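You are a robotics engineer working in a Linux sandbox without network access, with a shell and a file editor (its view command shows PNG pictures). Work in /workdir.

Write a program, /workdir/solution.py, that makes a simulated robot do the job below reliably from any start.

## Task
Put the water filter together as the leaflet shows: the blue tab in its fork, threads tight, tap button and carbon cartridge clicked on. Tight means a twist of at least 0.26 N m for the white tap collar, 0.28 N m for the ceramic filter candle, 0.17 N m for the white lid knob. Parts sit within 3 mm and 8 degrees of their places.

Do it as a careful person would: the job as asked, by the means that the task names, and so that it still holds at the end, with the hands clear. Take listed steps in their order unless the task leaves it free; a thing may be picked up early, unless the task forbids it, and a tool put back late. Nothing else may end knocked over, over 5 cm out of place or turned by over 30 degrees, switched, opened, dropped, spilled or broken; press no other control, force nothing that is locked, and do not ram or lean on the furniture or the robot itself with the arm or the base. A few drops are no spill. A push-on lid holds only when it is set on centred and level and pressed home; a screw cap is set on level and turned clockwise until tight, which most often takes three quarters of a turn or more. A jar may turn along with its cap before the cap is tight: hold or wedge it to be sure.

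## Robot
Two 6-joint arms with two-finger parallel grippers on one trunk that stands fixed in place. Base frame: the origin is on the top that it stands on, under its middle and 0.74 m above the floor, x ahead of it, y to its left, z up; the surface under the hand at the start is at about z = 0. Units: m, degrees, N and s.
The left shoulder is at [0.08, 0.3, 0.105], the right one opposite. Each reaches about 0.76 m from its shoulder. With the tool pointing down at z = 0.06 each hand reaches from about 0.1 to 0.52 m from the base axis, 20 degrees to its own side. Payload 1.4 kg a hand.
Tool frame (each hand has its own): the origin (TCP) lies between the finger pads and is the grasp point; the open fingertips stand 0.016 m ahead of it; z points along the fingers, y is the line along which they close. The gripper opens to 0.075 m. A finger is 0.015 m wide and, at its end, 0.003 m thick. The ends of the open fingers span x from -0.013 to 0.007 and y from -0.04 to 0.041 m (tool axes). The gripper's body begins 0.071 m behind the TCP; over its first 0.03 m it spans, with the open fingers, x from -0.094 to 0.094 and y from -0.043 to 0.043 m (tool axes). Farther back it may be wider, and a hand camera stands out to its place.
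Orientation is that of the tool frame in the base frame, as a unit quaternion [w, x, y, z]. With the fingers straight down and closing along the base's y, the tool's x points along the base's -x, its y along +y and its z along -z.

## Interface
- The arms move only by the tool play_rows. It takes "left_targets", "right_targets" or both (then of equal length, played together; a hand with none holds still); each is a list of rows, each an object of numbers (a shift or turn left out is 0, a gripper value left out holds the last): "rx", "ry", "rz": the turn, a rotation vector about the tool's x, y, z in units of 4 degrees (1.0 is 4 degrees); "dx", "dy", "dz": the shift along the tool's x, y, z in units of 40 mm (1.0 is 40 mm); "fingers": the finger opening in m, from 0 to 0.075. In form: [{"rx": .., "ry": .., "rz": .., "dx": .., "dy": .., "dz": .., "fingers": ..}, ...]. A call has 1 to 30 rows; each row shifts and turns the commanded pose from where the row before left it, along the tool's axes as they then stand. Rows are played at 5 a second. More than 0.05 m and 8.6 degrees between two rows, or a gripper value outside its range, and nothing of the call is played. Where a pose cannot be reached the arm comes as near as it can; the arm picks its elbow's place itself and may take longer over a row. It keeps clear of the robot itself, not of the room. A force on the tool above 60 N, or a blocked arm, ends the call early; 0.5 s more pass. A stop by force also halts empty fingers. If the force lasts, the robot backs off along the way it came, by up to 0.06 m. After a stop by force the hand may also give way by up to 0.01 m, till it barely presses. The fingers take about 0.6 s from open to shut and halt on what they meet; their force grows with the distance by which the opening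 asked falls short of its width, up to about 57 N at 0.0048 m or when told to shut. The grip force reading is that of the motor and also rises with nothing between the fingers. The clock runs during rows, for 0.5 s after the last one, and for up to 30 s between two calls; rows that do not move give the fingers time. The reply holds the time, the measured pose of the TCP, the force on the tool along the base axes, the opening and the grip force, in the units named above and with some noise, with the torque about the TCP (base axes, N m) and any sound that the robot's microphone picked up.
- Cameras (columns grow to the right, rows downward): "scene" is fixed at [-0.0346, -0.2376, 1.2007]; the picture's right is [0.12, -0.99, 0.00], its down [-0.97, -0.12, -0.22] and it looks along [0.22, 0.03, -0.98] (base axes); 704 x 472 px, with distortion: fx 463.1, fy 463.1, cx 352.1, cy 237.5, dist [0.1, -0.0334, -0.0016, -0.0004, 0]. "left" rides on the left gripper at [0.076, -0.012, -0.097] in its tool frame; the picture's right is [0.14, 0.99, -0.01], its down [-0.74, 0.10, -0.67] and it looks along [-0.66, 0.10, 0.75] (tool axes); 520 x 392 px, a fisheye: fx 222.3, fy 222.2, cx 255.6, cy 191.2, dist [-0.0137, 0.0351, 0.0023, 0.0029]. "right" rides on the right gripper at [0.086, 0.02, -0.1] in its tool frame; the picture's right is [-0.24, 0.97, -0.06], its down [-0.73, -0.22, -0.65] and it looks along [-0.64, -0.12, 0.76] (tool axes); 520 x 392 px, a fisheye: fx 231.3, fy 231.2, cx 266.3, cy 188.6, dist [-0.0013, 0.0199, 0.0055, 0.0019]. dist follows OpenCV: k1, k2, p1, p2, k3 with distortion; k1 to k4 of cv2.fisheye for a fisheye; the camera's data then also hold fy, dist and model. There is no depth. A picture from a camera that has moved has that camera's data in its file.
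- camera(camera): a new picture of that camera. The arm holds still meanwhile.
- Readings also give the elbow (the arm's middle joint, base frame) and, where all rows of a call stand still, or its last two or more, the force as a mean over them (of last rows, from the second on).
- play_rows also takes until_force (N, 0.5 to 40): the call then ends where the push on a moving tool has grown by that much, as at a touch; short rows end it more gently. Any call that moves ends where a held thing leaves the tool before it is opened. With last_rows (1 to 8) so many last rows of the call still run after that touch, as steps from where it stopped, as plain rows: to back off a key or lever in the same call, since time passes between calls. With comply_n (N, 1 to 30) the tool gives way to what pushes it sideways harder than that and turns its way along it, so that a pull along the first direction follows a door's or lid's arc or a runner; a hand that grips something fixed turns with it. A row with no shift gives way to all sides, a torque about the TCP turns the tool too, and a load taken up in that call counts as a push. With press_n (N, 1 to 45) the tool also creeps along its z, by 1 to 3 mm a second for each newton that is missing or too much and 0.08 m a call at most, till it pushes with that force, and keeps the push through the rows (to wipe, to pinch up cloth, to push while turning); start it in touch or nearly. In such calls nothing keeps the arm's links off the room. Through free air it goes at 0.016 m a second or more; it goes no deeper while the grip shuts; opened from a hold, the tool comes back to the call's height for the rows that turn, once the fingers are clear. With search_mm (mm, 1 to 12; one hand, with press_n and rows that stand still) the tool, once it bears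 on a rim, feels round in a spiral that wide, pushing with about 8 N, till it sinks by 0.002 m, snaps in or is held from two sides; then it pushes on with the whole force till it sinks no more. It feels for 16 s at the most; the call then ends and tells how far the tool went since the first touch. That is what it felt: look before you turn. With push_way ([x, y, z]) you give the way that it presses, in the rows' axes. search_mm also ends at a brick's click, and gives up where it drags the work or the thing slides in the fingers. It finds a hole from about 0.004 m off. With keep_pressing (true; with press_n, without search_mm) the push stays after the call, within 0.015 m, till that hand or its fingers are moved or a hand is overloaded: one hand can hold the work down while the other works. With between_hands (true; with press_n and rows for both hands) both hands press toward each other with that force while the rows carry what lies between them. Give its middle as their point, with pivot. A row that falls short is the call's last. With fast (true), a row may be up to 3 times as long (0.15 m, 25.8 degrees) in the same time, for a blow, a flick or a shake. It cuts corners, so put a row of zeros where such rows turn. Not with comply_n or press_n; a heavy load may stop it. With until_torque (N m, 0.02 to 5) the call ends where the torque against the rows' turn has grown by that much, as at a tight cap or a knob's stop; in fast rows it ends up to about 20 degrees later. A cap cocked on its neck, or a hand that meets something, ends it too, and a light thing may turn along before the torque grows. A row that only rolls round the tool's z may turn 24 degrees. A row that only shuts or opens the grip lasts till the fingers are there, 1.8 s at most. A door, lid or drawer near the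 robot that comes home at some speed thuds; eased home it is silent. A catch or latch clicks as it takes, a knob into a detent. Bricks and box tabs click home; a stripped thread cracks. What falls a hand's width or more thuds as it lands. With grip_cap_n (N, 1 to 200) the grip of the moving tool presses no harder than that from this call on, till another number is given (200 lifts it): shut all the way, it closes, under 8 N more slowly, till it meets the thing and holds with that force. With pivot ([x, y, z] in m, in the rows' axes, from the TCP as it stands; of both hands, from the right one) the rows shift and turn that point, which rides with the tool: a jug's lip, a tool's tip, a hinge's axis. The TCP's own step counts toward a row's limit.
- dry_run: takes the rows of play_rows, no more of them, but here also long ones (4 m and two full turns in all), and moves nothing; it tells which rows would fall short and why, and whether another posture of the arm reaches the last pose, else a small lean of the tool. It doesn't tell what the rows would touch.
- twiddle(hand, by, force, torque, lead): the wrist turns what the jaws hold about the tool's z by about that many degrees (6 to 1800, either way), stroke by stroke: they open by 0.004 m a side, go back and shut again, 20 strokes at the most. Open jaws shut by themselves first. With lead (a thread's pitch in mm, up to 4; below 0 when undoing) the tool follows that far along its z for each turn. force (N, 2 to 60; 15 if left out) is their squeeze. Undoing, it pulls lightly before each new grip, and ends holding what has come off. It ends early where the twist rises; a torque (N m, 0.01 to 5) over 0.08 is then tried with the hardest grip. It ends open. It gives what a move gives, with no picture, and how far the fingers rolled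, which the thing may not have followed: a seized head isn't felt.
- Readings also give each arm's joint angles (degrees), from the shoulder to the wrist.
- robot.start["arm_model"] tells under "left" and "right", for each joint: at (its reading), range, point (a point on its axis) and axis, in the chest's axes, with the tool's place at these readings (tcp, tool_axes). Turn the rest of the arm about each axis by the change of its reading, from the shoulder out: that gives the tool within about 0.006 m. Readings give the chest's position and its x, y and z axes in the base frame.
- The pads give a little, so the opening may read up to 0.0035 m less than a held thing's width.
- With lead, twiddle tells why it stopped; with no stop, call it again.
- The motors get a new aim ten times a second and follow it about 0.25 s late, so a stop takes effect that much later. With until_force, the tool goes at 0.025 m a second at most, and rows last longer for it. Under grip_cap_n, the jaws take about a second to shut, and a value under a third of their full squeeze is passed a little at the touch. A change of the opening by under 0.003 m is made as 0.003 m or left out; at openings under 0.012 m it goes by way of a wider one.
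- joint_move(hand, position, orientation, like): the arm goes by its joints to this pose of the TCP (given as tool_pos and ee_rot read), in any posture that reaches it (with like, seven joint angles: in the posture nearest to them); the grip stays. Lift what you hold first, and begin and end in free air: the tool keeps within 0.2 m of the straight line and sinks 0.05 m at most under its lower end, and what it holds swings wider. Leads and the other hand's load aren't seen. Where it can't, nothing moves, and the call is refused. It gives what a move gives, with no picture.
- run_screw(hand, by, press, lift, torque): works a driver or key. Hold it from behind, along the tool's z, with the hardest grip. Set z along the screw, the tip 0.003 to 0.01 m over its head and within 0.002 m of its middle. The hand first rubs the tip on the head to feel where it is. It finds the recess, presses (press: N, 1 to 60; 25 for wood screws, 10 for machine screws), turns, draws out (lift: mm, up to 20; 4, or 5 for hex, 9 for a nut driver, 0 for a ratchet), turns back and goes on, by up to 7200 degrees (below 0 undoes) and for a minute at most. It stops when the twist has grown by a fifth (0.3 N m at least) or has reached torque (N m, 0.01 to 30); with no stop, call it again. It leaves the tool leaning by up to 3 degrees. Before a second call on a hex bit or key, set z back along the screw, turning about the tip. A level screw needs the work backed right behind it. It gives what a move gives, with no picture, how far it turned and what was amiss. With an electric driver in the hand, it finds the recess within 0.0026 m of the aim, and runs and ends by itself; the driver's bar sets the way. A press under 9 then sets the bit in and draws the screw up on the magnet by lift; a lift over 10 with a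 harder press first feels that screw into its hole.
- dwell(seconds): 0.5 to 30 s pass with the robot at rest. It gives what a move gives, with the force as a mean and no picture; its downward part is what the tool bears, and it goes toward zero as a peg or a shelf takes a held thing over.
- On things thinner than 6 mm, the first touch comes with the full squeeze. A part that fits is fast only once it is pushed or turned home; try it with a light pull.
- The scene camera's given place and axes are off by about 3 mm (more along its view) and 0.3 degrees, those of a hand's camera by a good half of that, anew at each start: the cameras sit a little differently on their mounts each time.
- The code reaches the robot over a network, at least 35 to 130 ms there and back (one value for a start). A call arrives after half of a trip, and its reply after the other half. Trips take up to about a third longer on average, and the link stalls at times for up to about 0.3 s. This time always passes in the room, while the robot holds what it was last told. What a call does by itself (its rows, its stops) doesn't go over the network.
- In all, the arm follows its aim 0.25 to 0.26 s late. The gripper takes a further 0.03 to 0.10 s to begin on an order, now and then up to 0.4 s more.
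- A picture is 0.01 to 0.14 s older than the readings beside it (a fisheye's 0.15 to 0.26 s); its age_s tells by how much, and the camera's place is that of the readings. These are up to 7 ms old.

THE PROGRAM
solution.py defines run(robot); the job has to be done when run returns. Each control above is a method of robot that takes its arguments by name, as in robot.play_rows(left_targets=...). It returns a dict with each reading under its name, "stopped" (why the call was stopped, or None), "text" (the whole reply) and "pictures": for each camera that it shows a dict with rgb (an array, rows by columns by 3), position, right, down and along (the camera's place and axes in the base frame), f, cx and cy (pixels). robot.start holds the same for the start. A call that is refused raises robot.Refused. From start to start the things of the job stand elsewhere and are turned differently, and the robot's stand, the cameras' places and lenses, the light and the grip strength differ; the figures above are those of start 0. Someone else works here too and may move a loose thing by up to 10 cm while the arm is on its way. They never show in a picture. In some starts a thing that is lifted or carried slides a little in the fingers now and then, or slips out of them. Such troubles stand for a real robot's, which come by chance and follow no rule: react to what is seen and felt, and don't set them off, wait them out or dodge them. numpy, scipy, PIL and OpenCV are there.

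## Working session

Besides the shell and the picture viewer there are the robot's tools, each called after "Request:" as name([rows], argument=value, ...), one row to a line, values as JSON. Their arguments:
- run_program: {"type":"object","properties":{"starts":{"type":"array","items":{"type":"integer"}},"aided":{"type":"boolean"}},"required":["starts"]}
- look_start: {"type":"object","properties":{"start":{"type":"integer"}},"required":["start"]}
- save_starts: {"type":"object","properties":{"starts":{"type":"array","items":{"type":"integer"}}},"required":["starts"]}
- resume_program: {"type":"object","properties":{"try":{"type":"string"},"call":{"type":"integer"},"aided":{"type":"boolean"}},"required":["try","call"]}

Start 0 reads:
time_s: 0.0
left_tool_pos: [0.3989, 0.2978, 0.1191]
left_ee_rot: [0.003, -0.001, 1.0, -0.002]
left_contact_force: [0.0, 0.8, 0.3]
left_wrist_torque: [0.03, -0.01, -0.01]
left_opening: 0.075
left_finger_force: 0.0
left_joint angles: [0.2, 24.6, 0.0, 75.9, 79.3, 89.8, 0.4]
left_elbow: [0.1898, 0.2991, 0.345]
right_tool_pos: [0.3061, -0.2979, 0.1306]
right_ee_rot: [-0.003, 0.001, 1.0, 0.002]
right_contact_force: [-0.6, 0.8, -0.5]
right_wrist_torque: [-0.02, -0.01, -0.03]
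right_opening: 0.075
right_finger_force: 0.1
right_joint angles: [0.3, 4.1, 0.0, 99.1, 77.0, 89.8, 0.4]
right_elbow: [0.0989, -0.2999, 0.368]
chest position: [0.0001, 0.0, 0.1051]
chest axes: [[1.0, 0.0, 0.0], [0.0, 1.0, 0.0], [0.0, 0.0, 1.0]]
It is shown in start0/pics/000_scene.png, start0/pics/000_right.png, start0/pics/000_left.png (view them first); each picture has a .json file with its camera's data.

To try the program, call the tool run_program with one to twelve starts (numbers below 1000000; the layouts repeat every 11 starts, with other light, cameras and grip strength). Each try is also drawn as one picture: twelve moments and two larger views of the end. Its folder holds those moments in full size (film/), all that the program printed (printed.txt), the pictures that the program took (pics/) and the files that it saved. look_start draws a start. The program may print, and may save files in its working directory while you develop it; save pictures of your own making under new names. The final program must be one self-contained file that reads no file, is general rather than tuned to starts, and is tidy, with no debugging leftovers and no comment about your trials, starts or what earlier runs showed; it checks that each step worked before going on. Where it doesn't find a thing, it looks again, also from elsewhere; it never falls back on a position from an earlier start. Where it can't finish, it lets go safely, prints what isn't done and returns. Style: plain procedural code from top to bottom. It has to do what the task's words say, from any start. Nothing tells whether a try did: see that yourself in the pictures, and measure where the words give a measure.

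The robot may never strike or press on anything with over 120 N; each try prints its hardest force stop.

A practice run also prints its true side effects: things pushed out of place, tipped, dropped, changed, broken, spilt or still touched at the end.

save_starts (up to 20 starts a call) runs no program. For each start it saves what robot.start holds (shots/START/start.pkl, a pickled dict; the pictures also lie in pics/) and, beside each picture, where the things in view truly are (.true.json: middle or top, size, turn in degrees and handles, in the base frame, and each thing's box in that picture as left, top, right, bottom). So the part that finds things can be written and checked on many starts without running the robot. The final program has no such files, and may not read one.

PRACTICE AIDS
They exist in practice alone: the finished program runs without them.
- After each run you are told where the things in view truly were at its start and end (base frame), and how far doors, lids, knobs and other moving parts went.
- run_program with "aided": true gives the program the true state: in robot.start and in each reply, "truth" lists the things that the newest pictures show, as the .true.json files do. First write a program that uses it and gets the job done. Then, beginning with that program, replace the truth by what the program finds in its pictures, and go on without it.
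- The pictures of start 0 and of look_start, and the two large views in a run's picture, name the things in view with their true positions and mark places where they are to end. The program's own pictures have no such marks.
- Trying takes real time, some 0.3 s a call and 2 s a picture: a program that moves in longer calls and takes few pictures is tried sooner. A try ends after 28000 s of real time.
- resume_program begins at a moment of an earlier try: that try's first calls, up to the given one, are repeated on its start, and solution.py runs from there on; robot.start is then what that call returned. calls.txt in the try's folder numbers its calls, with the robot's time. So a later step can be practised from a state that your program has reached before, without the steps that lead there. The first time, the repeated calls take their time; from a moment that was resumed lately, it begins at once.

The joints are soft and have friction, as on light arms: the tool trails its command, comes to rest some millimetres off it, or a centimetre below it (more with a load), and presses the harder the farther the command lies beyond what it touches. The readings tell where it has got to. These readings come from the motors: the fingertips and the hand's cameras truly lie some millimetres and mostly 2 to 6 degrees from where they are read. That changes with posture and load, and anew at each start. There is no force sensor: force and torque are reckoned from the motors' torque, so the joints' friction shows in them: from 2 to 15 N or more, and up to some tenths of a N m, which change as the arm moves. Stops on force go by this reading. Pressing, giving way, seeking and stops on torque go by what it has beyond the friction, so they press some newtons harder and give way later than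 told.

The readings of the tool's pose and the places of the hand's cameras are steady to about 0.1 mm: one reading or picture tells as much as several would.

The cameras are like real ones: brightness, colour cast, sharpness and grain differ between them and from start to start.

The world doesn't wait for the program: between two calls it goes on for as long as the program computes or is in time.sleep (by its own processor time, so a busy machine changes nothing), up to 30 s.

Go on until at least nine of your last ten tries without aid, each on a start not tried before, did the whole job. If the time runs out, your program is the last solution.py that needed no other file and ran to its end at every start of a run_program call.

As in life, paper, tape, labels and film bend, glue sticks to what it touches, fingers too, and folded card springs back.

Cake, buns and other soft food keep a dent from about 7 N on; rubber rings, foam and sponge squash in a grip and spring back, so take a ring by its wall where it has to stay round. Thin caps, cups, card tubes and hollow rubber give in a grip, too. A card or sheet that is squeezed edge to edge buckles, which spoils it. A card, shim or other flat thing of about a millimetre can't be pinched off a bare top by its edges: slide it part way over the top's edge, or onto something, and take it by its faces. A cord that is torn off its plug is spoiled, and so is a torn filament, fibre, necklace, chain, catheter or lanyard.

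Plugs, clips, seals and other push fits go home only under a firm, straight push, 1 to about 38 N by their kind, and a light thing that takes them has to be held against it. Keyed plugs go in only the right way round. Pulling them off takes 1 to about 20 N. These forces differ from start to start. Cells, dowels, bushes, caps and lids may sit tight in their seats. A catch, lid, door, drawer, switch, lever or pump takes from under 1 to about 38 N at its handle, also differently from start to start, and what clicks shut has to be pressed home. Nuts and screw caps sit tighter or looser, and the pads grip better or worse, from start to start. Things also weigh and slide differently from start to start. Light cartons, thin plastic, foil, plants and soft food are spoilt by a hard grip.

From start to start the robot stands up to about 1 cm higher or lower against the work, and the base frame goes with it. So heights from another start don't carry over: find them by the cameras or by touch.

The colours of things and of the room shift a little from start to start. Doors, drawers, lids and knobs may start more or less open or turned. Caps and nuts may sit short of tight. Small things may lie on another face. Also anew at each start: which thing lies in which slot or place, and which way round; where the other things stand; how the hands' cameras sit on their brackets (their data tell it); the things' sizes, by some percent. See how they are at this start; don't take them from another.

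```bash
cd /workdir; ls -laR . | head -60; cat start0/pics/*.json; nproc; python3 -c "import cv2, scipy, numpy; print(cv2.__version__, scipy.__version__, numpy.__version__)"
```

```text
.:
total 16
drwxr-xr-x  4 agent agent 4096 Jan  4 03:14 .
drwxr-xr-x 22 root  root  4096 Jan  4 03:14 ..
drwxr-xr-x  2 agent agent 4096 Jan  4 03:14 pics
drwxr-xr-x  3 agent agent 4096 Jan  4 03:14 start0

./pics:
total 8
drwxr-xr-x 2 agent agent 4096 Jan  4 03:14 .
drwxr-xr-x 4 agent agent 4096 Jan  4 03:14 ..

./start0:
total 12
drwxr-xr-x 3 agent agent 4096 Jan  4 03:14 .
drwxr-xr-x 4 agent agent 4096 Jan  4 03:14 ..
drwxr-xr-x 2 agent agent 4096 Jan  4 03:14 pics

./start0/pics:
total 1104
drwxr-xr-x 2 agent agent   4096 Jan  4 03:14 .
drwxr-xr-x 3 agent agent   4096 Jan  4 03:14 ..
-rw-r--r-- 1 agent agent    274 Jan  1  1970 000_left.json
-rw-r--r-- 1 agent agent 303147 Jan  1  1970 000_left.png
-rw-r--r-- 1 agent agent    276 Jan  1  1970 000_right.json
-rw-r--r-- 1 agent agent 266029 Jan  1  1970 000_right.png
-rw-r--r-- 1 agent agent    277 Jan  1  1970 000_scene.json
-rw-r--r-- 1 agent agent 534369 Jan  1  1970 000_scene.png
{"position": [0.3222, 0.2868, 0.2155], "right": [-0.1427, 0.9897, 0.0038], "down": [0.7359, 0.1036, 0.6692], "along": [0.6619, 0.0983, -0.7431], "f": 222.3, "cx": 255.6, "cy": 191.2, "fy": 222.2, "dist": [-0.0137, 0.0351, 0.0023, 0.0029], "model": "fisheye", "age_s": 0.242}{"position": [0.2206, -0.2777, 0.2307], "right": [0.2455, 0.9675, 0.0604], "down": [0.7315, -0.2257, 0.6434], "along": [0.6361, -0.1138, -0.7631], "f": 231.3, "cx": 266.3, "cy": 188.6, "fy": 231.2, "dist": [-0.0013, 0.0199, 0.0055, 0.0019], "model": "fisheye", "age_s": 0.208}{"position": [-0.0346, -0.2376, 1.2007], "right": [0.1223, -0.9925, 0.0], "down": [-0.9688, -0.1194, -0.2171], "along":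 [0.2155, 0.0266, -0.9762], "f": 463.1, "cx": 352.1, "cy": 237.5, "fy": 463.1, "dist": [0.1, -0.0334, -0.0016, -0.0004, 0], "model": "radial", "age_s": 0.043}2
4.12.0 1.16.1 2.3.5
```

View /workdir/start0/pics/000_scene.png

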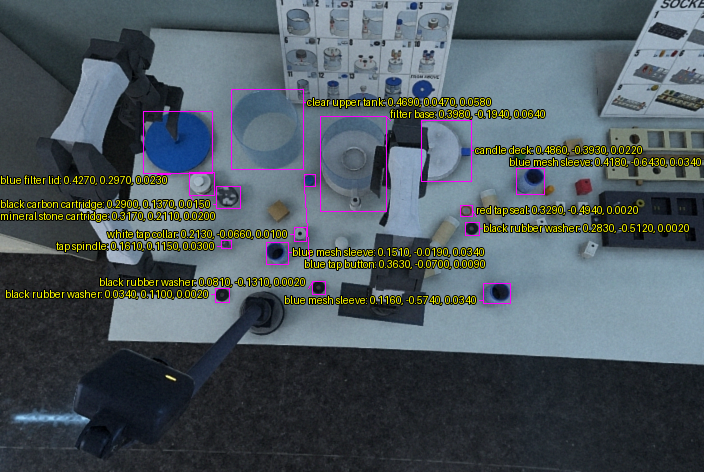

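View /workdir/start0/pics/000_right.png

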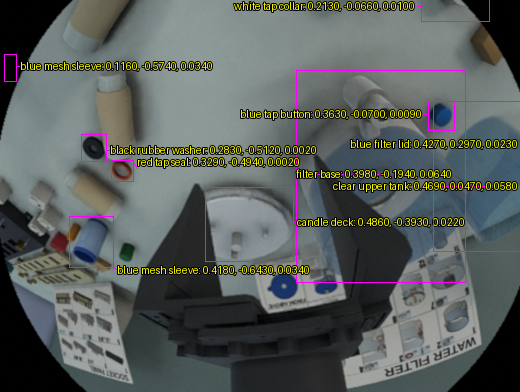

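View /workdir/start0/pics/000_left.png

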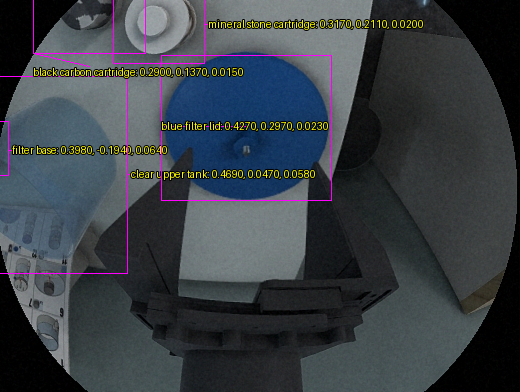

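Request:
save_starts(starts=[0,1,2,3,4,5,6,7,8,9,10,11,12,13,14,15,16,17,18,19])

```text
shots/0: start.pkl, pics/000_scene.true.json, pics/000_right.true.json, pics/000_left.true.json
shots/1: start.pkl, pics/000_scene.true.json, pics/000_right.true.json, pics/000_left.true.json
shots/2: start.pkl, pics/000_scene.true.json, pics/000_right.true.json, pics/000_left.true.json
shots/3: start.pkl, pics/000_scene.true.json, pics/000_right.true.json, pics/000_left.true.json
shots/4: start.pkl, pics/000_scene.true.json, pics/000_right.true.json, pics/000_left.true.json
shots/5: start.pkl, pics/000_scene.true.json, pics/000_right.true.json, pics/000_left.true.json
shots/6: start.pkl, pics/000_scene.true.json, pics/000_right.true.json, pics/000_left.true.json
shots/7: start.pkl, pics/000_scene.true.json, pics/000_right.true.json, pics/000_left.true.json
shots/8: start.pkl, pics/000_scene.true.json, pics/000_right.true.json, pics/000_left.true.json
shots/9: start.pkl, pics/000_scene.true.json, pics/000_right.true.json, pics/000_left.true.json
shots/10: start.pkl, pics/000_scene.true.json, pics/000_right.true.json, pics/000_left.true.json
shots/11: start.pkl, pics/000_scene.true.json, pics/000_right.true.json, pics/000_left.true.json
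shots/12: start.pkl, pics/000_scene.true.json, pics/000_right.true.json, pics/000_left.true.json
shots/13: start.pkl, pics/000_scene.true.json, pics/000_right.true.json, pics/000_left.true.json
shots/14: start.pkl, pics/000_scene.true.json, pics/000_right.true.json, pics/000_left.true.json
shots/15: start.pkl, pics/000_scene.true.json, pics/000_right.true.json, pics/000_left.true.json
shots/16: start.pkl, pics/000_scene.true.json, pics/000_right.true.json, pics/000_left.true.json
shots/17: start.pkl, pics/000_scene.true.json, pics/000_right.true.json, pics/000_left.true.json
shots/18: start.pkl, pics/000_scene.true.json, pics/000_right.true.json, pics/000_left.true.json
shots/19: start.pkl, pics/000_scene.true.json, pics/000_right.true.json, pics/000_left.true.json
```

Request:
look_start(start=1)

```text
time_s: 0.0
left_tool_pos: [0.3979, 0.2976, 0.1308]
left_ee_rot: [-0.001, -0.001, 1.0, -0.002]
left_contact_force: [-1.0, 0.3, -0.3]
left_wrist_torque: [0.02, 0.0, 0.02]
left_opening: 0.0749
left_finger_force: 0.1
left_joint angles: [0.3, 24.9, 0.0, 72.8, 82.4, 89.8, 0.4]
left_elbow: [0.1912, 0.2989, 0.344]
right_tool_pos: [0.3988, -0.2976, 0.1304]
right_ee_rot: [0.002, 0.001, 1.0, 0.002]
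right_contact_force: [0.3, 0.1, 0.0]
right_wrist_torque: [0.04, -0.03, -0.01]
right_opening: 0.0749
right_finger_force: 0.0
right_joint angles: [0.3, 24.8, 0.0, 72.9, 82.0, 89.8, 0.3]
right_elbow: [0.1911, -0.2988, 0.345]
chest position: [0.0002, -0.0001, 0.105]
chest axes: [[1.0, 0.0, 0.0], [0.0, 1.0, 0.0], [0.0, 0.0, 1.0]]
pictures: runs/002_start1/pics/000_scene.png, runs/002_start1/pics/000_right.png, runs/002_start1/pics/000_left.png
```

```bash
cd /workdir; ls -R shots/0 runs; cat shots/0/pics/000_scene.true.json; echo; python3 -c "
import pickle
s=pickle.load(open('shots/0/start.pkl','rb'))
for k,v in s.items():
    if k=='pictures':
        for c,p in v.items(): print(c,{a:(b if a!='rgb' else b.shape) for a,b in p.items()})
    else: print(k,repr(v))
"
```

```text
runs:
002_start1

runs/002_start1:
pics

runs/002_start1/pics:
000_left.json
000_left.png
000_right.json
000_right.png
000_scene.json
000_scene.png

shots/0:
pics
start.pkl

shots/0/pics:
000_left.json
000_left.png
000_left.true.json
000_right.json
000_right.png
000_right.true.json
000_scene.json
000_scene.png
000_scene.true.json
{"time_s": 0.0, "things": [{"name": "filter base", "centre": [0.398, -0.194, 0.064], "size": [0.191, 0.226, 0.129], "yaw": -82.0, "tilt": 0, "foot_top_z": [0.0, 0.129], "box": [320, 116, 386, 211]}, {"name": "red tap seal", "centre": [0.329, -0.494, 0.002], "size": [0.03, 0.03, 0.005], "yaw": -167.0, "tilt": 0, "foot_top_z": [0.0, 0.005], "box": [460, 205, 472, 216]}, {"name": "tap spindle", "centre": [0.161, 0.115, 0.03], "size": [0.019, 0.019, 0.061], "yaw": 110.0, "tilt": 0, "foot_top_z": [0.0, 0.061], "box": [221, 240, 231, 248]}, {"name": "mineral stone cartridge", "centre": [0.317, 0.211, 0.02], "size": [0.054, 0.054, 0.04], "yaw": -126.0, "tilt": 0, "foot_top_z": [0.0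, 0.04], "box": [189, 172, 214, 195]}, {"name": "candle deck", "centre": [0.486, -0.393, 0.022], "size": [0.198, 0.174, 0.045], "yaw": -86.0, "tilt": 0, "foot_top_z": [0.0, 0.045], "box": [421, 120, 471, 181]}, {"name": "black rubber washer", "centre": [0.283, -0.512, 0.002], "size": [0.034, 0.034, 0.005], "yaw": -174.0, "tilt": 0, "foot_top_z": [0.0, 0.005], "box": [465, 222, 479, 235]}, {"name": "blue mesh sleeve", "centre": [0.151, -0.019, 0.034], "size": [0.046, 0.046, 0.069], "yaw": -142.0, "tilt": 0, "foot_top_z": [0.0, 0.069], "box": [266, 242, 288, 264]}, {"name": "black rubber washer", "centre": [0.081, -0.131, 0.002], "size": [0.034, 0.034, 0.005], "yaw": 48.0, "tilt": 0, "foot_top_z": [0.0, 0.005], "box": [312, 281, 325, 294]}, {"name": "blue mesh sleeve", "centre": [0.116, -0.574, 0.034], "size": [0.046, 0.046, 0.069], "yaw": -171.0, "tilt": 0, "foot_top_z": [0.0, 0.069], "box": [483, 283, 510, 303]}, {"name": "black rubber washer", "centre": [0.034, 0.11, 0.002], "size": [0.034, 0.034, 0.005], "yaw": 176.0, "tilt": 0, "foot_top_z": [0.0, 0.005], "box": [215, 288, 229, 302]}, {"name": "blue mesh sleeve", "centre": [0.418, -0.643, 0.034], "size": [0.046, 0.046, 0.069], "yaw": -134.0, "tilt": 0, "foot_top_z": [0.0, 0.069], "box": [516, 168, 544, 194]}, {"name": "clear upper tank", "centre": [0.469, 0.047, 0.058], "size": [0.168, 0.168, 0.116], "yaw": 0.0, "tilt": 0, "foot_top_z": [0.0, 0.116], "box": [231, 89, 303, 169]}, {"name": "blue filter lid", "centre": [0.427, 0.297, 0.023], "size": [0.174, 0.174, 0.047], "yaw": 59.0, "tilt": 0, "foot_top_z": [0.0, 0.047], "box": [143, 111, 212, 173]}, {"name": "white tap collar", "centre": [0.213, -0.066, 0.01], "size": [0.031, 0.031, 0.02], "yaw": -69.0, "tilt": 0, "foot_top_z": [0.0, 0.02], "box": [294, 227, 306, 241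]}, {"name": "blue tap button", "centre": [0.363, -0.07, 0.009], "size": [0.027, 0.027, 0.018], "yaw": -110.0, "tilt": 0, "foot_top_z": [0.0, 0.018], "box": [304, 174, 315, 186]}, {"name": "black carbon cartridge", "centre": [0.29, 0.137, 0.015], "size": [0.054, 0.054, 0.029], "yaw": 42.0, "tilt": 0, "foot_top_z": [0.0, 0.029], "box": [216, 186, 240, 208]}]}
stopped None
text 'time_s: 0.0\nleft_tool_pos: [0.3989, 0.2978, 0.1191]\nleft_ee_rot: [0.003, -0.001, 1.0, -0.002]\nleft_contact_force: [0.0, 0.8, 0.3]\nleft_wrist_torque: [0.03, -0.01, -0.01]\nleft_opening: 0.075\nleft_finger_force: 0.0\nleft_joint angles: [0.2, 24.6, 0.0, 75.9, 79.3, 89.8, 0.4]\nleft_elbow: [0.1898, 0.2991, 0.345]\nright_tool_pos: [0.3061, -0.2979, 0.1306]\nright_ee_rot: [-0.003, 0.001, 1.0, 0.002]\nright_contact_force: [-0.6, 0.8, -0.5]\nright_wrist_torque: [-0.02, -0.01, -0.03]\nright_opening: 0.075\nright_finger_force: 0.1\nright_joint angles: [0.3, 4.1, 0.0, 99.1, 77.0, 89.8, 0.4]\nright_elbow: [0.0989, -0.2999, 0.368]\nchest position: [0.0001, 0.0, 0.1051]\nchest axes: [[1.0, 0.0, 0.0], [0.0, 1.0, 0.0], [0.0, 0.0, 1.0]]'
time_s 0.0
left_tool_pos [0.3989, 0.2978, 0.1191]
left_ee_rot [0.003, -0.001, 1.0, -0.002]
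left_contact_force [0.0, 0.8, 0.3]
left_wrist_torque [0.03, -0.01, -0.01]
left_opening 0.075
left_finger_force 0.0
left_joint angles [0.2, 24.6, 0.0, 75.9, 79.3, 89.8, 0.4]
left_elbow [0.1898, 0.2991, 0.345]
right_tool_pos [0.3061, -0.2979, 0.1306]
right_ee_rot [-0.003, 0.001, 1.0, 0.002]
right_contact_force [-0.6, 0.8, -0.5]
right_wrist_torque [-0.02, -0.01, -0.03]
right_opening 0.075
right_finger_force 0.1
right_joint angles [0.3, 4.1, 0.0, 99.1, 77.0, 89.8, 0.4]
right_elbow [0.0989, -0.2999, 0.368]
chest position [0.0001, 0.0, 0.1051]
chest axes [[1.0, 0.0, 0.0], [0.0, 1.0, 0.0], [0.0, 0.0, 1.0]]
scene {'position': array([-0.0346, -0.2376,  1.2007]), 'right': array([ 0.1223, -0.9925,  0.    ]), 'down': array([-0.9688, -0.1194, -0.2171]), 'along': array([ 0.2155,  0.0266, -0.9762]), 'f': 463.1, 'cx': 352.1, 'cy': 237.5, 'fy': 463.1, 'dist': array([ 0.1   , -0.0334, -0.0016, -0.0004,  0.    ]), 'model': 'radial', 'age_s': 0.043, 'rgb': (472, 704, 3)}
right {'position': array([ 0.2206, -0.2777,  0.2307]), 'right': array([0.2455, 0.9675, 0.0604]), 'down': array([ 0.7315, -0.2257,  0.6434]), 'along': array([ 0.6361, -0.1138, -0.7631]), 'f': 231.3, 'cx': 266.3, 'cy': 188.6, 'fy': 231.2, 'dist': array([-0.0013,  0.0199,  0.0055,  0.0019]), 'model': 'fisheye', 'age_s': 0.208, 'rgb': (392, 520, 3)}
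left {'position': array([0.3222, 0.2868, 0.2155]), 'right': array([-0.1427,  0.9897,  0.0038]), 'down': array([0.7359, 0.1036, 0.6692]), 'along': array([ 0.6619,  0.0983, -0.7431]), 'f': 222.3, 'cx': 255.6, 'cy': 191.2, 'fy': 222.2, 'dist': array([-0.0137,  0.0351,  0.0023,  0.0029]), 'model': 'fisheye', 'age_s': 0.242, 'rgb': (392, 520, 3)}
arm_model {'left': {'at': [0.24, 24.57, 0.0, 75.91, 79.25, 89.82, 0.37], 'range': [[-148.0, 173.0], [-88.0, 118.0], [0.0, 0.0], [2.0, 175.0], [-88.0, 88.0], [2.0, 178.0], [-118.0, 118.0]], 'point': [[0.06, 0.3, -0.0409], [0.08, 0.2999, 0.0], [0.08, 0.2999, 0.0], [0.1898, 0.2994, 0.2401], [0.4416, 0.2984, 0.2546], [0.4814, 0.2983, 0.1808], [0.4421, 0.2983, 0.1453]], 'axis': [[0.0, 0.0, -1.0], [0.0041, 1.0, 0.0], [0.0, 0.0, 0.0], [0.0041, 1.0, 0.0], [0.0041, 1.0, 0.0], [1.0, -0.0041, 0.0048], [-0.0048, 0.0032, 1.0]], 'slides': [False, False, False, False, False, False, False], 'tcp': [0.3987, 0.2978, 0.0141], 'tool_axes': [[-1.0, -0.0023, -0.0048], [-0.0023, 1.0, -0.0032], [0.0048, -0.0032, -1.0]]}, 'right': {'at': [0.3, 4.11, 0.0, 99.11, 77.04, 89.8, 0.41], 'range': [[-148.0, 173.0], [-88.0, 118.0], [0.0, 0.0], [2.0, 175.0], [-88.0, 88.0], [2.0, 178.0], [-118.0, 118.0]], 'point': [[0.06, -0.3, -0.0409], [0.08, -0.2999, 0.0], [0.08, -0.2999, 0.0], [0.0989, -0.2998, 0.2634], [0.3511, -0.2984, 0.2657], [0.3903, -0.2983, 0.1916], [0.3506, -0.2983, 0.1564]], 'axis': [[0.0, 0.0, 1.0], [-0.0053, 1.0, 0.0], [0.0, 0.0, 0.0], [-0.0053, 1.0, 0.0], [-0.0053, 1.0, 0.0], [-1.0, -0.0053, 0.0046], [-0.0046, 0.0034, -1.0]], 'slides': [False, False, False, False, False, False, False], 'tcp': [0.306, -0.2978, 0.0256], 'tool_axes': [[-1.0, 0.0019, 0.0046], [0.0019, 1.0, 0.0034], [-0.0046, 0.0034, -1.0]]}}
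```

View /workdir/runs/002_start1/pics/000_scene.png

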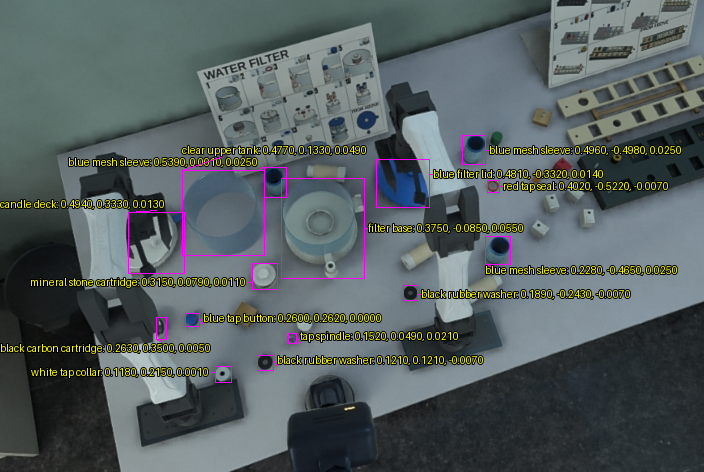

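```bash
cd /workdir; python3 -c "
import json,pickle
for s in range(0,20):
    st=pickle.load(open(f'shots/{s}/start.pkl','rb'))
    print('---',s, st['pictures']['scene']['position'], st['pictures']['scene']['f'], st['pictures']['scene']['rgb'].shape, st['left_tool_pos'], st['right_tool_pos'])
    seen={}
    for c in ['scene','left','right']:
        for t in json.load(open(f'shots/{s}/pics/000_{c}.true.json'))['things']:
            seen[(t['name'],tuple(t['centre']))]=t
    if s in (0,1,2,11,12):
      for k in sorted(seen):
        t=seen[k]; print('  ',t['name'],t['centre'],t['size'],t['yaw'],t['tilt'],t['foot_top_z'],{a:b for a,b in t.items() if a not in ('name','centre','size','yaw','tilt','foot_top_z','box')})
"
python3 -c "
from PIL import Image
ims=[Image.open(f'/workdir/shots/{s}/pics/000_scene.png') for s in range(12)]
for k in range(3):
    W=Image.new('RGB',(1408,944))
    for i in range(4): W.paste(ims[k*4+i],((i%2)*704,(i//2)*472))
    W.save(f'/tmp/m{k}.png')
"
```

```text
--- 0 [-0.0346 -0.2376  1.2007] 463.1 (472, 704, 3) [0.3989, 0.2978, 0.1191] [0.3061, -0.2979, 0.1306]
   black carbon cartridge [0.29, 0.137, 0.015] [0.054, 0.054, 0.029] 42.0 0 [0.0, 0.029] {}
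   black rubber washer [0.034, 0.11, 0.002] [0.034, 0.034, 0.005] 176.0 0 [0.0, 0.005] {}
   black rubber washer [0.081, -0.131, 0.002] [0.034, 0.034, 0.005] 48.0 0 [0.0, 0.005] {}
   black rubber washer [0.283, -0.512, 0.002] [0.034, 0.034, 0.005] -174.0 0 [0.0, 0.005] {}
   blue filter lid [0.427, 0.297, 0.023] [0.174, 0.174, 0.047] 59.0 0 [0.0, 0.047] {}
   blue mesh sleeve [0.116, -0.574, 0.034] [0.046, 0.046, 0.069] -171.0 0 [0.0, 0.069] {}
   blue mesh sleeve [0.151, -0.019, 0.034] [0.046, 0.046, 0.069] -142.0 0 [0.0, 0.069] {}
   blue mesh sleeve [0.418, -0.643, 0.034] [0.046, 0.046, 0.069] -134.0 0 [0.0, 0.069] {}
   blue tap button [0.363, -0.07, 0.009] [0.027, 0.027, 0.018] -110.0 0 [0.0, 0.018] {}
   candle deck [0.486, -0.393, 0.022] [0.198, 0.174, 0.045] -86.0 0 [0.0, 0.045] {}
   clear upper tank [0.469, 0.047, 0.058] [0.168, 0.168, 0.116] 0.0 0 [0.0, 0.116] {}
   filter base [0.398, -0.194, 0.064] [0.191, 0.226, 0.129] -82.0 0 [0.0, 0.129] {}
   mineral stone cartridge [0.317, 0.211, 0.02] [0.054, 0.054, 0.04] -126.0 0 [0.0, 0.04] {}
   red tap seal [0.329, -0.494, 0.002] [0.03, 0.03, 0.005] -167.0 0 [0.0, 0.005] {}
   tap spindle [0.161, 0.115, 0.03] [0.019, 0.019, 0.061] 110.0 0 [0.0, 0.061] {}
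   white tap collar [0.213, -0.066, 0.01] [0.031, 0.031, 0.02] -69.0 0 [0.0, 0.02] {}
--- 1 [-0.1558 -0.0303  1.4402] 632.8 (472, 704, 3) [0.3979, 0.2976, 0.1308] [0.3988, -0.2976, 0.1304]
   black carbon cartridge [0.263, 0.35, 0.005] [0.055, 0.055, 0.029] 139.0 0 [-0.009, 0.02] {}
   black rubber washer [0.121, 0.121, -0.007] [0.034, 0.034, 0.005] 76.0 0 [-0.009, -0.004] {}
   black rubber washer [0.189, -0.243, -0.007] [0.034, 0.034, 0.005] 2.0 0 [-0.009, -0.004] {}
   black rubber washer [0.318, -0.426, -0.007] [0.034, 0.034, 0.005] -156.0 0 [-0.009, -0.004] {}
   blue filter lid [0.481, -0.332, 0.014] [0.174, 0.174, 0.047] -141.0 0 [-0.009, 0.038] {}
   blue mesh sleeve [0.228, -0.465, 0.025] [0.046, 0.046, 0.069] 158.0 0 [-0.009, 0.06] {}
   blue mesh sleeve [0.496, -0.498, 0.025] [0.046, 0.046, 0.069] 3.0 0 [-0.009, 0.06] {}
   blue mesh sleeve [0.539, 0.001, 0.025] [0.046, 0.046, 0.069] -160.0 0 [-0.009, 0.06] {}
   blue tap button [0.26, 0.262, 0.0] [0.027, 0.027, 0.018] -105.0 0 [-0.009, 0.008] {}
   candle deck [0.494, 0.333, 0.013] [0.198, 0.174, 0.045] -74.0 0 [-0.009, 0.036] {}
   clear upper tank [0.477, 0.133, 0.049] [0.168, 0.168, 0.116] -70.0 0 [-0.009, 0.107] {}
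   filter base [0.375, -0.085, 0.055] [0.191, 0.226, 0.129] -92.0 0 [-0.009, 0.12] {}
   mineral stone cartridge [0.315, 0.079, 0.011] [0.055, 0.055, 0.04] -59.0 0 [-0.009, 0.03] {}
   red tap seal [0.402, -0.522, -0.007] [0.03, 0.03, 0.005] -153.0 0 [-0.009, -0.004] {}
   tap spindle [0.152, 0.049, 0.021] [0.019, 0.019, 0.061] 112.0 0 [-0.009, 0.051] {}
   white tap collar [0.118, 0.215, 0.001] [0.031, 0.031, 0.02] 51.0 0 [-0.009, 0.011] {}
--- 2 [0.1166 0.2246 1.1535] 473.2 (472, 704, 3) [0.3993, 0.2979, 0.1213] [0.3985, -0.2979, 0.1174]
   black carbon cartridge [0.389, 0.541, 0.01] [0.049, 0.049, 0.026] -3.0 0 [-0.003, 0.023] {}
   black rubber washer [0.173, -0.008, -0.001] [0.03, 0.03, 0.005] -139.0 0 [-0.003, 0.002] {}
   black rubber washer [0.255, -0.23, -0.001] [0.03, 0.03, 0.005] -100.0 0 [-0.003, 0.002] {}
   black rubber washer [0.287, -0.167, -0.001] [0.03, 0.03, 0.005] 15.0 0 [-0.003, 0.002] {}
   blue filter lid [0.645, 0.426, 0.018] [0.156, 0.156, 0.042] -172.0 0 [-0.003, 0.039] {}
   blue mesh sleeve [0.101, -0.067, 0.028] [0.041, 0.041, 0.062] 83.0 0 [-0.003, 0.059] {}
   blue mesh sleeve [0.109, 0.188, 0.028] [0.041, 0.041, 0.062] 135.0 0 [-0.003, 0.059] {}
   blue mesh sleeve [0.278, -0.311, 0.028] [0.041, 0.041, 0.062] 27.0 0 [-0.003, 0.059] {}
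   blue tap button [0.23, 0.219, 0.005] [0.024, 0.024, 0.016] -95.0 0 [-0.003, 0.013] {}
   candle deck [0.465, -0.134, 0.017] [0.178, 0.156, 0.04] -71.0 0 [-0.003, 0.037] {}
   clear upper tank [0.425, 0.285, 0.049] [0.151, 0.151, 0.104] -77.0 0 [-0.003, 0.101] {}
   filter base [0.363, 0.059, 0.055] [0.171, 0.203, 0.116] -97.0 0 [-0.003, 0.113] {}
   mineral stone cartridge [0.503, 0.117, 0.015] [0.049, 0.049, 0.036] -28.0 0 [-0.003, 0.033] {}
   red tap seal [0.322, -0.067, -0.001] [0.027, 0.027, 0.005] -79.0 0 [-0.003, 0.002] {}
   tap spindle [0.164, 0.047, 0.024] [0.017, 0.017, 0.055] 4.0 0 [-0.003, 0.052] {}
   white tap collar [0.092, 0.417, 0.006] [0.028, 0.028, 0.018] 143.0 0 [-0.003, 0.015] {}
--- 3 [0.0837 0.3367 1.1086] 452.5 (472, 704, 3) [0.3978, 0.2974, 0.1316] [0.3981, -0.2976, 0.1308]
--- 4 [0.0524 0.425  1.129 ] 481.6 (472, 704, 3) [0.3975, 0.2979, 0.1323] [0.3986, -0.2977, 0.131]
--- 5 [0.0646 0.266  1.148 ] 566.4 (472, 704, 3) [0.398, 0.2984, 0.1321] [0.3978, -0.298, 0.1308]
--- 6 [ 0.054  -0.0078  1.1443] 516.8 (472, 704, 3) [0.3979, 0.2978, 0.1315] [0.3988, -0.2982, 0.1309]
--- 7 [0.1257 0.3813 1.1253] 480.8 (472, 704, 3) [0.3884, 0.2194, 0.1333] [0.3981, -0.2981, 0.1308]
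--- 8 [0.0849 0.2664 1.1296] 470.3 (472, 704, 3) [0.3967, 0.2976, 0.1315] [0.3985, -0.298, 0.1308]
--- 9 [0.0266 0.3839 1.1545] 509.8 (472, 704, 3) [0.397, 0.2977, 0.1341] [0.3981, -0.2977, 0.1349]
--- 10 [-0.0674 -0.0369  1.4897] 566.5 (472, 704, 3) [0.3987, 0.2978, 0.1222] [0.3989, -0.2977, 0.1188]
--- 11 [-0.0769 -0.3273  1.542 ] 591.2 (472, 704, 3) [0.3988, 0.2981, 0.119] [0.306, -0.2979, 0.1307]
   black carbon cartridge [0.29, 0.137, 0.015] [0.054, 0.054, 0.029] 42.0 0 [0.0, 0.029] {}
   black rubber washer [0.034, 0.11, 0.002] [0.034, 0.034, 0.005] 176.0 0 [0.0, 0.005] {}
   black rubber washer [0.081, -0.131, 0.002] [0.034, 0.034, 0.005] 48.0 0 [0.0, 0.005] {}
   black rubber washer [0.283, -0.512, 0.002] [0.034, 0.034, 0.005] -174.0 0 [0.0, 0.005] {}
   blue filter lid [0.427, 0.297, 0.023] [0.174, 0.174, 0.047] 59.0 0 [0.0, 0.047] {}
   blue mesh sleeve [0.116, -0.574, 0.034] [0.046, 0.046, 0.069] -171.0 0 [0.0, 0.069] {}
   blue mesh sleeve [0.151, -0.019, 0.034] [0.046, 0.046, 0.069] -142.0 0 [0.0, 0.069] {}
   blue mesh sleeve [0.418, -0.643, 0.034] [0.046, 0.046, 0.069] -134.0 0 [0.0, 0.069] {}
   blue tap button [0.363, -0.07, 0.009] [0.027, 0.027, 0.018] -110.0 0 [0.0, 0.018] {}
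   candle deck [0.486, -0.393, 0.022] [0.198, 0.174, 0.045] -86.0 0 [0.0, 0.045] {}
   clear upper tank [0.469, 0.047, 0.058] [0.168, 0.168, 0.116] 0.0 0 [0.0, 0.116] {}
   filter base [0.398, -0.194, 0.064] [0.191, 0.226, 0.129] -82.0 0 [0.0, 0.129] {}
   mineral stone cartridge [0.317, 0.211, 0.02] [0.054, 0.054, 0.04] -126.0 0 [0.0, 0.04] {}
   red tap seal [0.329, -0.494, 0.002] [0.03, 0.03, 0.005] -167.0 0 [0.0, 0.005] {}
   tap spindle [0.161, 0.115, 0.03] [0.019, 0.019, 0.061] 110.0 0 [0.0, 0.061] {}
   white tap collar [0.213, -0.066, 0.01] [0.031, 0.031, 0.02] -69.0 0 [0.0, 0.02] {}
--- 12 [-0.004  -0.2738  1.097 ] 423.1 (472, 704, 3) [0.3979, 0.2975, 0.1308] [0.3989, -0.298, 0.1304]
   black carbon cartridge [0.263, 0.35, 0.005] [0.055, 0.055, 0.029] 139.0 0 [-0.009, 0.02] {}
   black rubber washer [0.121, 0.121, -0.007] [0.034, 0.034, 0.005] 76.0 0 [-0.009, -0.004] {}
   black rubber washer [0.189, -0.243, -0.007] [0.034, 0.034, 0.005] 2.0 0 [-0.009, -0.004] {}
   black rubber washer [0.318, -0.426, -0.007] [0.034, 0.034, 0.005] -156.0 0 [-0.009, -0.004] {}
   blue filter lid [0.481, -0.332, 0.014] [0.174, 0.174, 0.047] -141.0 0 [-0.009, 0.038] {}
   blue mesh sleeve [0.228, -0.465, 0.025] [0.046, 0.046, 0.069] 158.0 0 [-0.009, 0.06] {}
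   blue mesh sleeve [0.496, -0.498, 0.025] [0.046, 0.046, 0.069] 3.0 0 [-0.009, 0.06] {}
   blue mesh sleeve [0.539, 0.001, 0.025] [0.046, 0.046, 0.069] -160.0 0 [-0.009, 0.06] {}
   blue tap button [0.26, 0.262, 0.0] [0.027, 0.027, 0.018] -105.0 0 [-0.009, 0.008] {}
   candle deck [0.494, 0.333, 0.013] [0.198, 0.174, 0.045] -74.0 0 [-0.009, 0.036] {}
   clear upper tank [0.477, 0.133, 0.049] [0.168, 0.168, 0.116] -70.0 0 [-0.009, 0.107] {}
   filter base [0.375, -0.085, 0.055] [0.191, 0.226, 0.129] -92.0 0 [-0.009, 0.12] {}
   mineral stone cartridge [0.315, 0.079, 0.011] [0.055, 0.055, 0.04] -59.0 0 [-0.009, 0.03] {}
   red tap seal [0.402, -0.522, -0.007] [0.03, 0.03, 0.005] -153.0 0 [-0.009, -0.004] {}
   tap spindle [0.152, 0.049, 0.021] [0.019, 0.019, 0.061] 112.0 0 [-0.009, 0.051] {}
   white tap collar [0.118, 0.215, 0.001] [0.031, 0.031, 0.02] 51.0 0 [-0.009, 0.011] {}
--- 13 [0.1279 0.3081 1.1433] 491.3 (472, 704, 3) [0.3995, 0.298, 0.1213] [0.3984, -0.2978, 0.1176]
--- 14 [0.1417 0.2267 1.1519] 500.6 (472, 704, 3) [0.3976, 0.2973, 0.1317] [0.3983, -0.2976, 0.131]
--- 15 [-0.033   0.4263  1.476 ] 632.8 (472, 704, 3) [0.397, 0.2979, 0.1323] [0.3987, -0.2976, 0.1308]
--- 16 [-0.1128  0.2554  1.458 ] 626.6 (472, 704, 3) [0.3978, 0.2981, 0.1324] [0.3978, -0.2981, 0.1309]
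--- 17 [-0.1424 -0.113   1.4357] 639.2 (472, 704, 3) [0.3983, 0.2978, 0.1318] [0.399, -0.298, 0.1307]
--- 18 [0.145  0.0474 1.1338] 346.3 (472, 704, 3) [0.206, 0.5191, 0.1338] [0.3979, -0.298, 0.131]
--- 19 [0.138  0.1981 1.1525] 495.1 (472, 704, 3) [0.397, 0.2975, 0.1317] [0.3985, -0.298, 0.1307]
```

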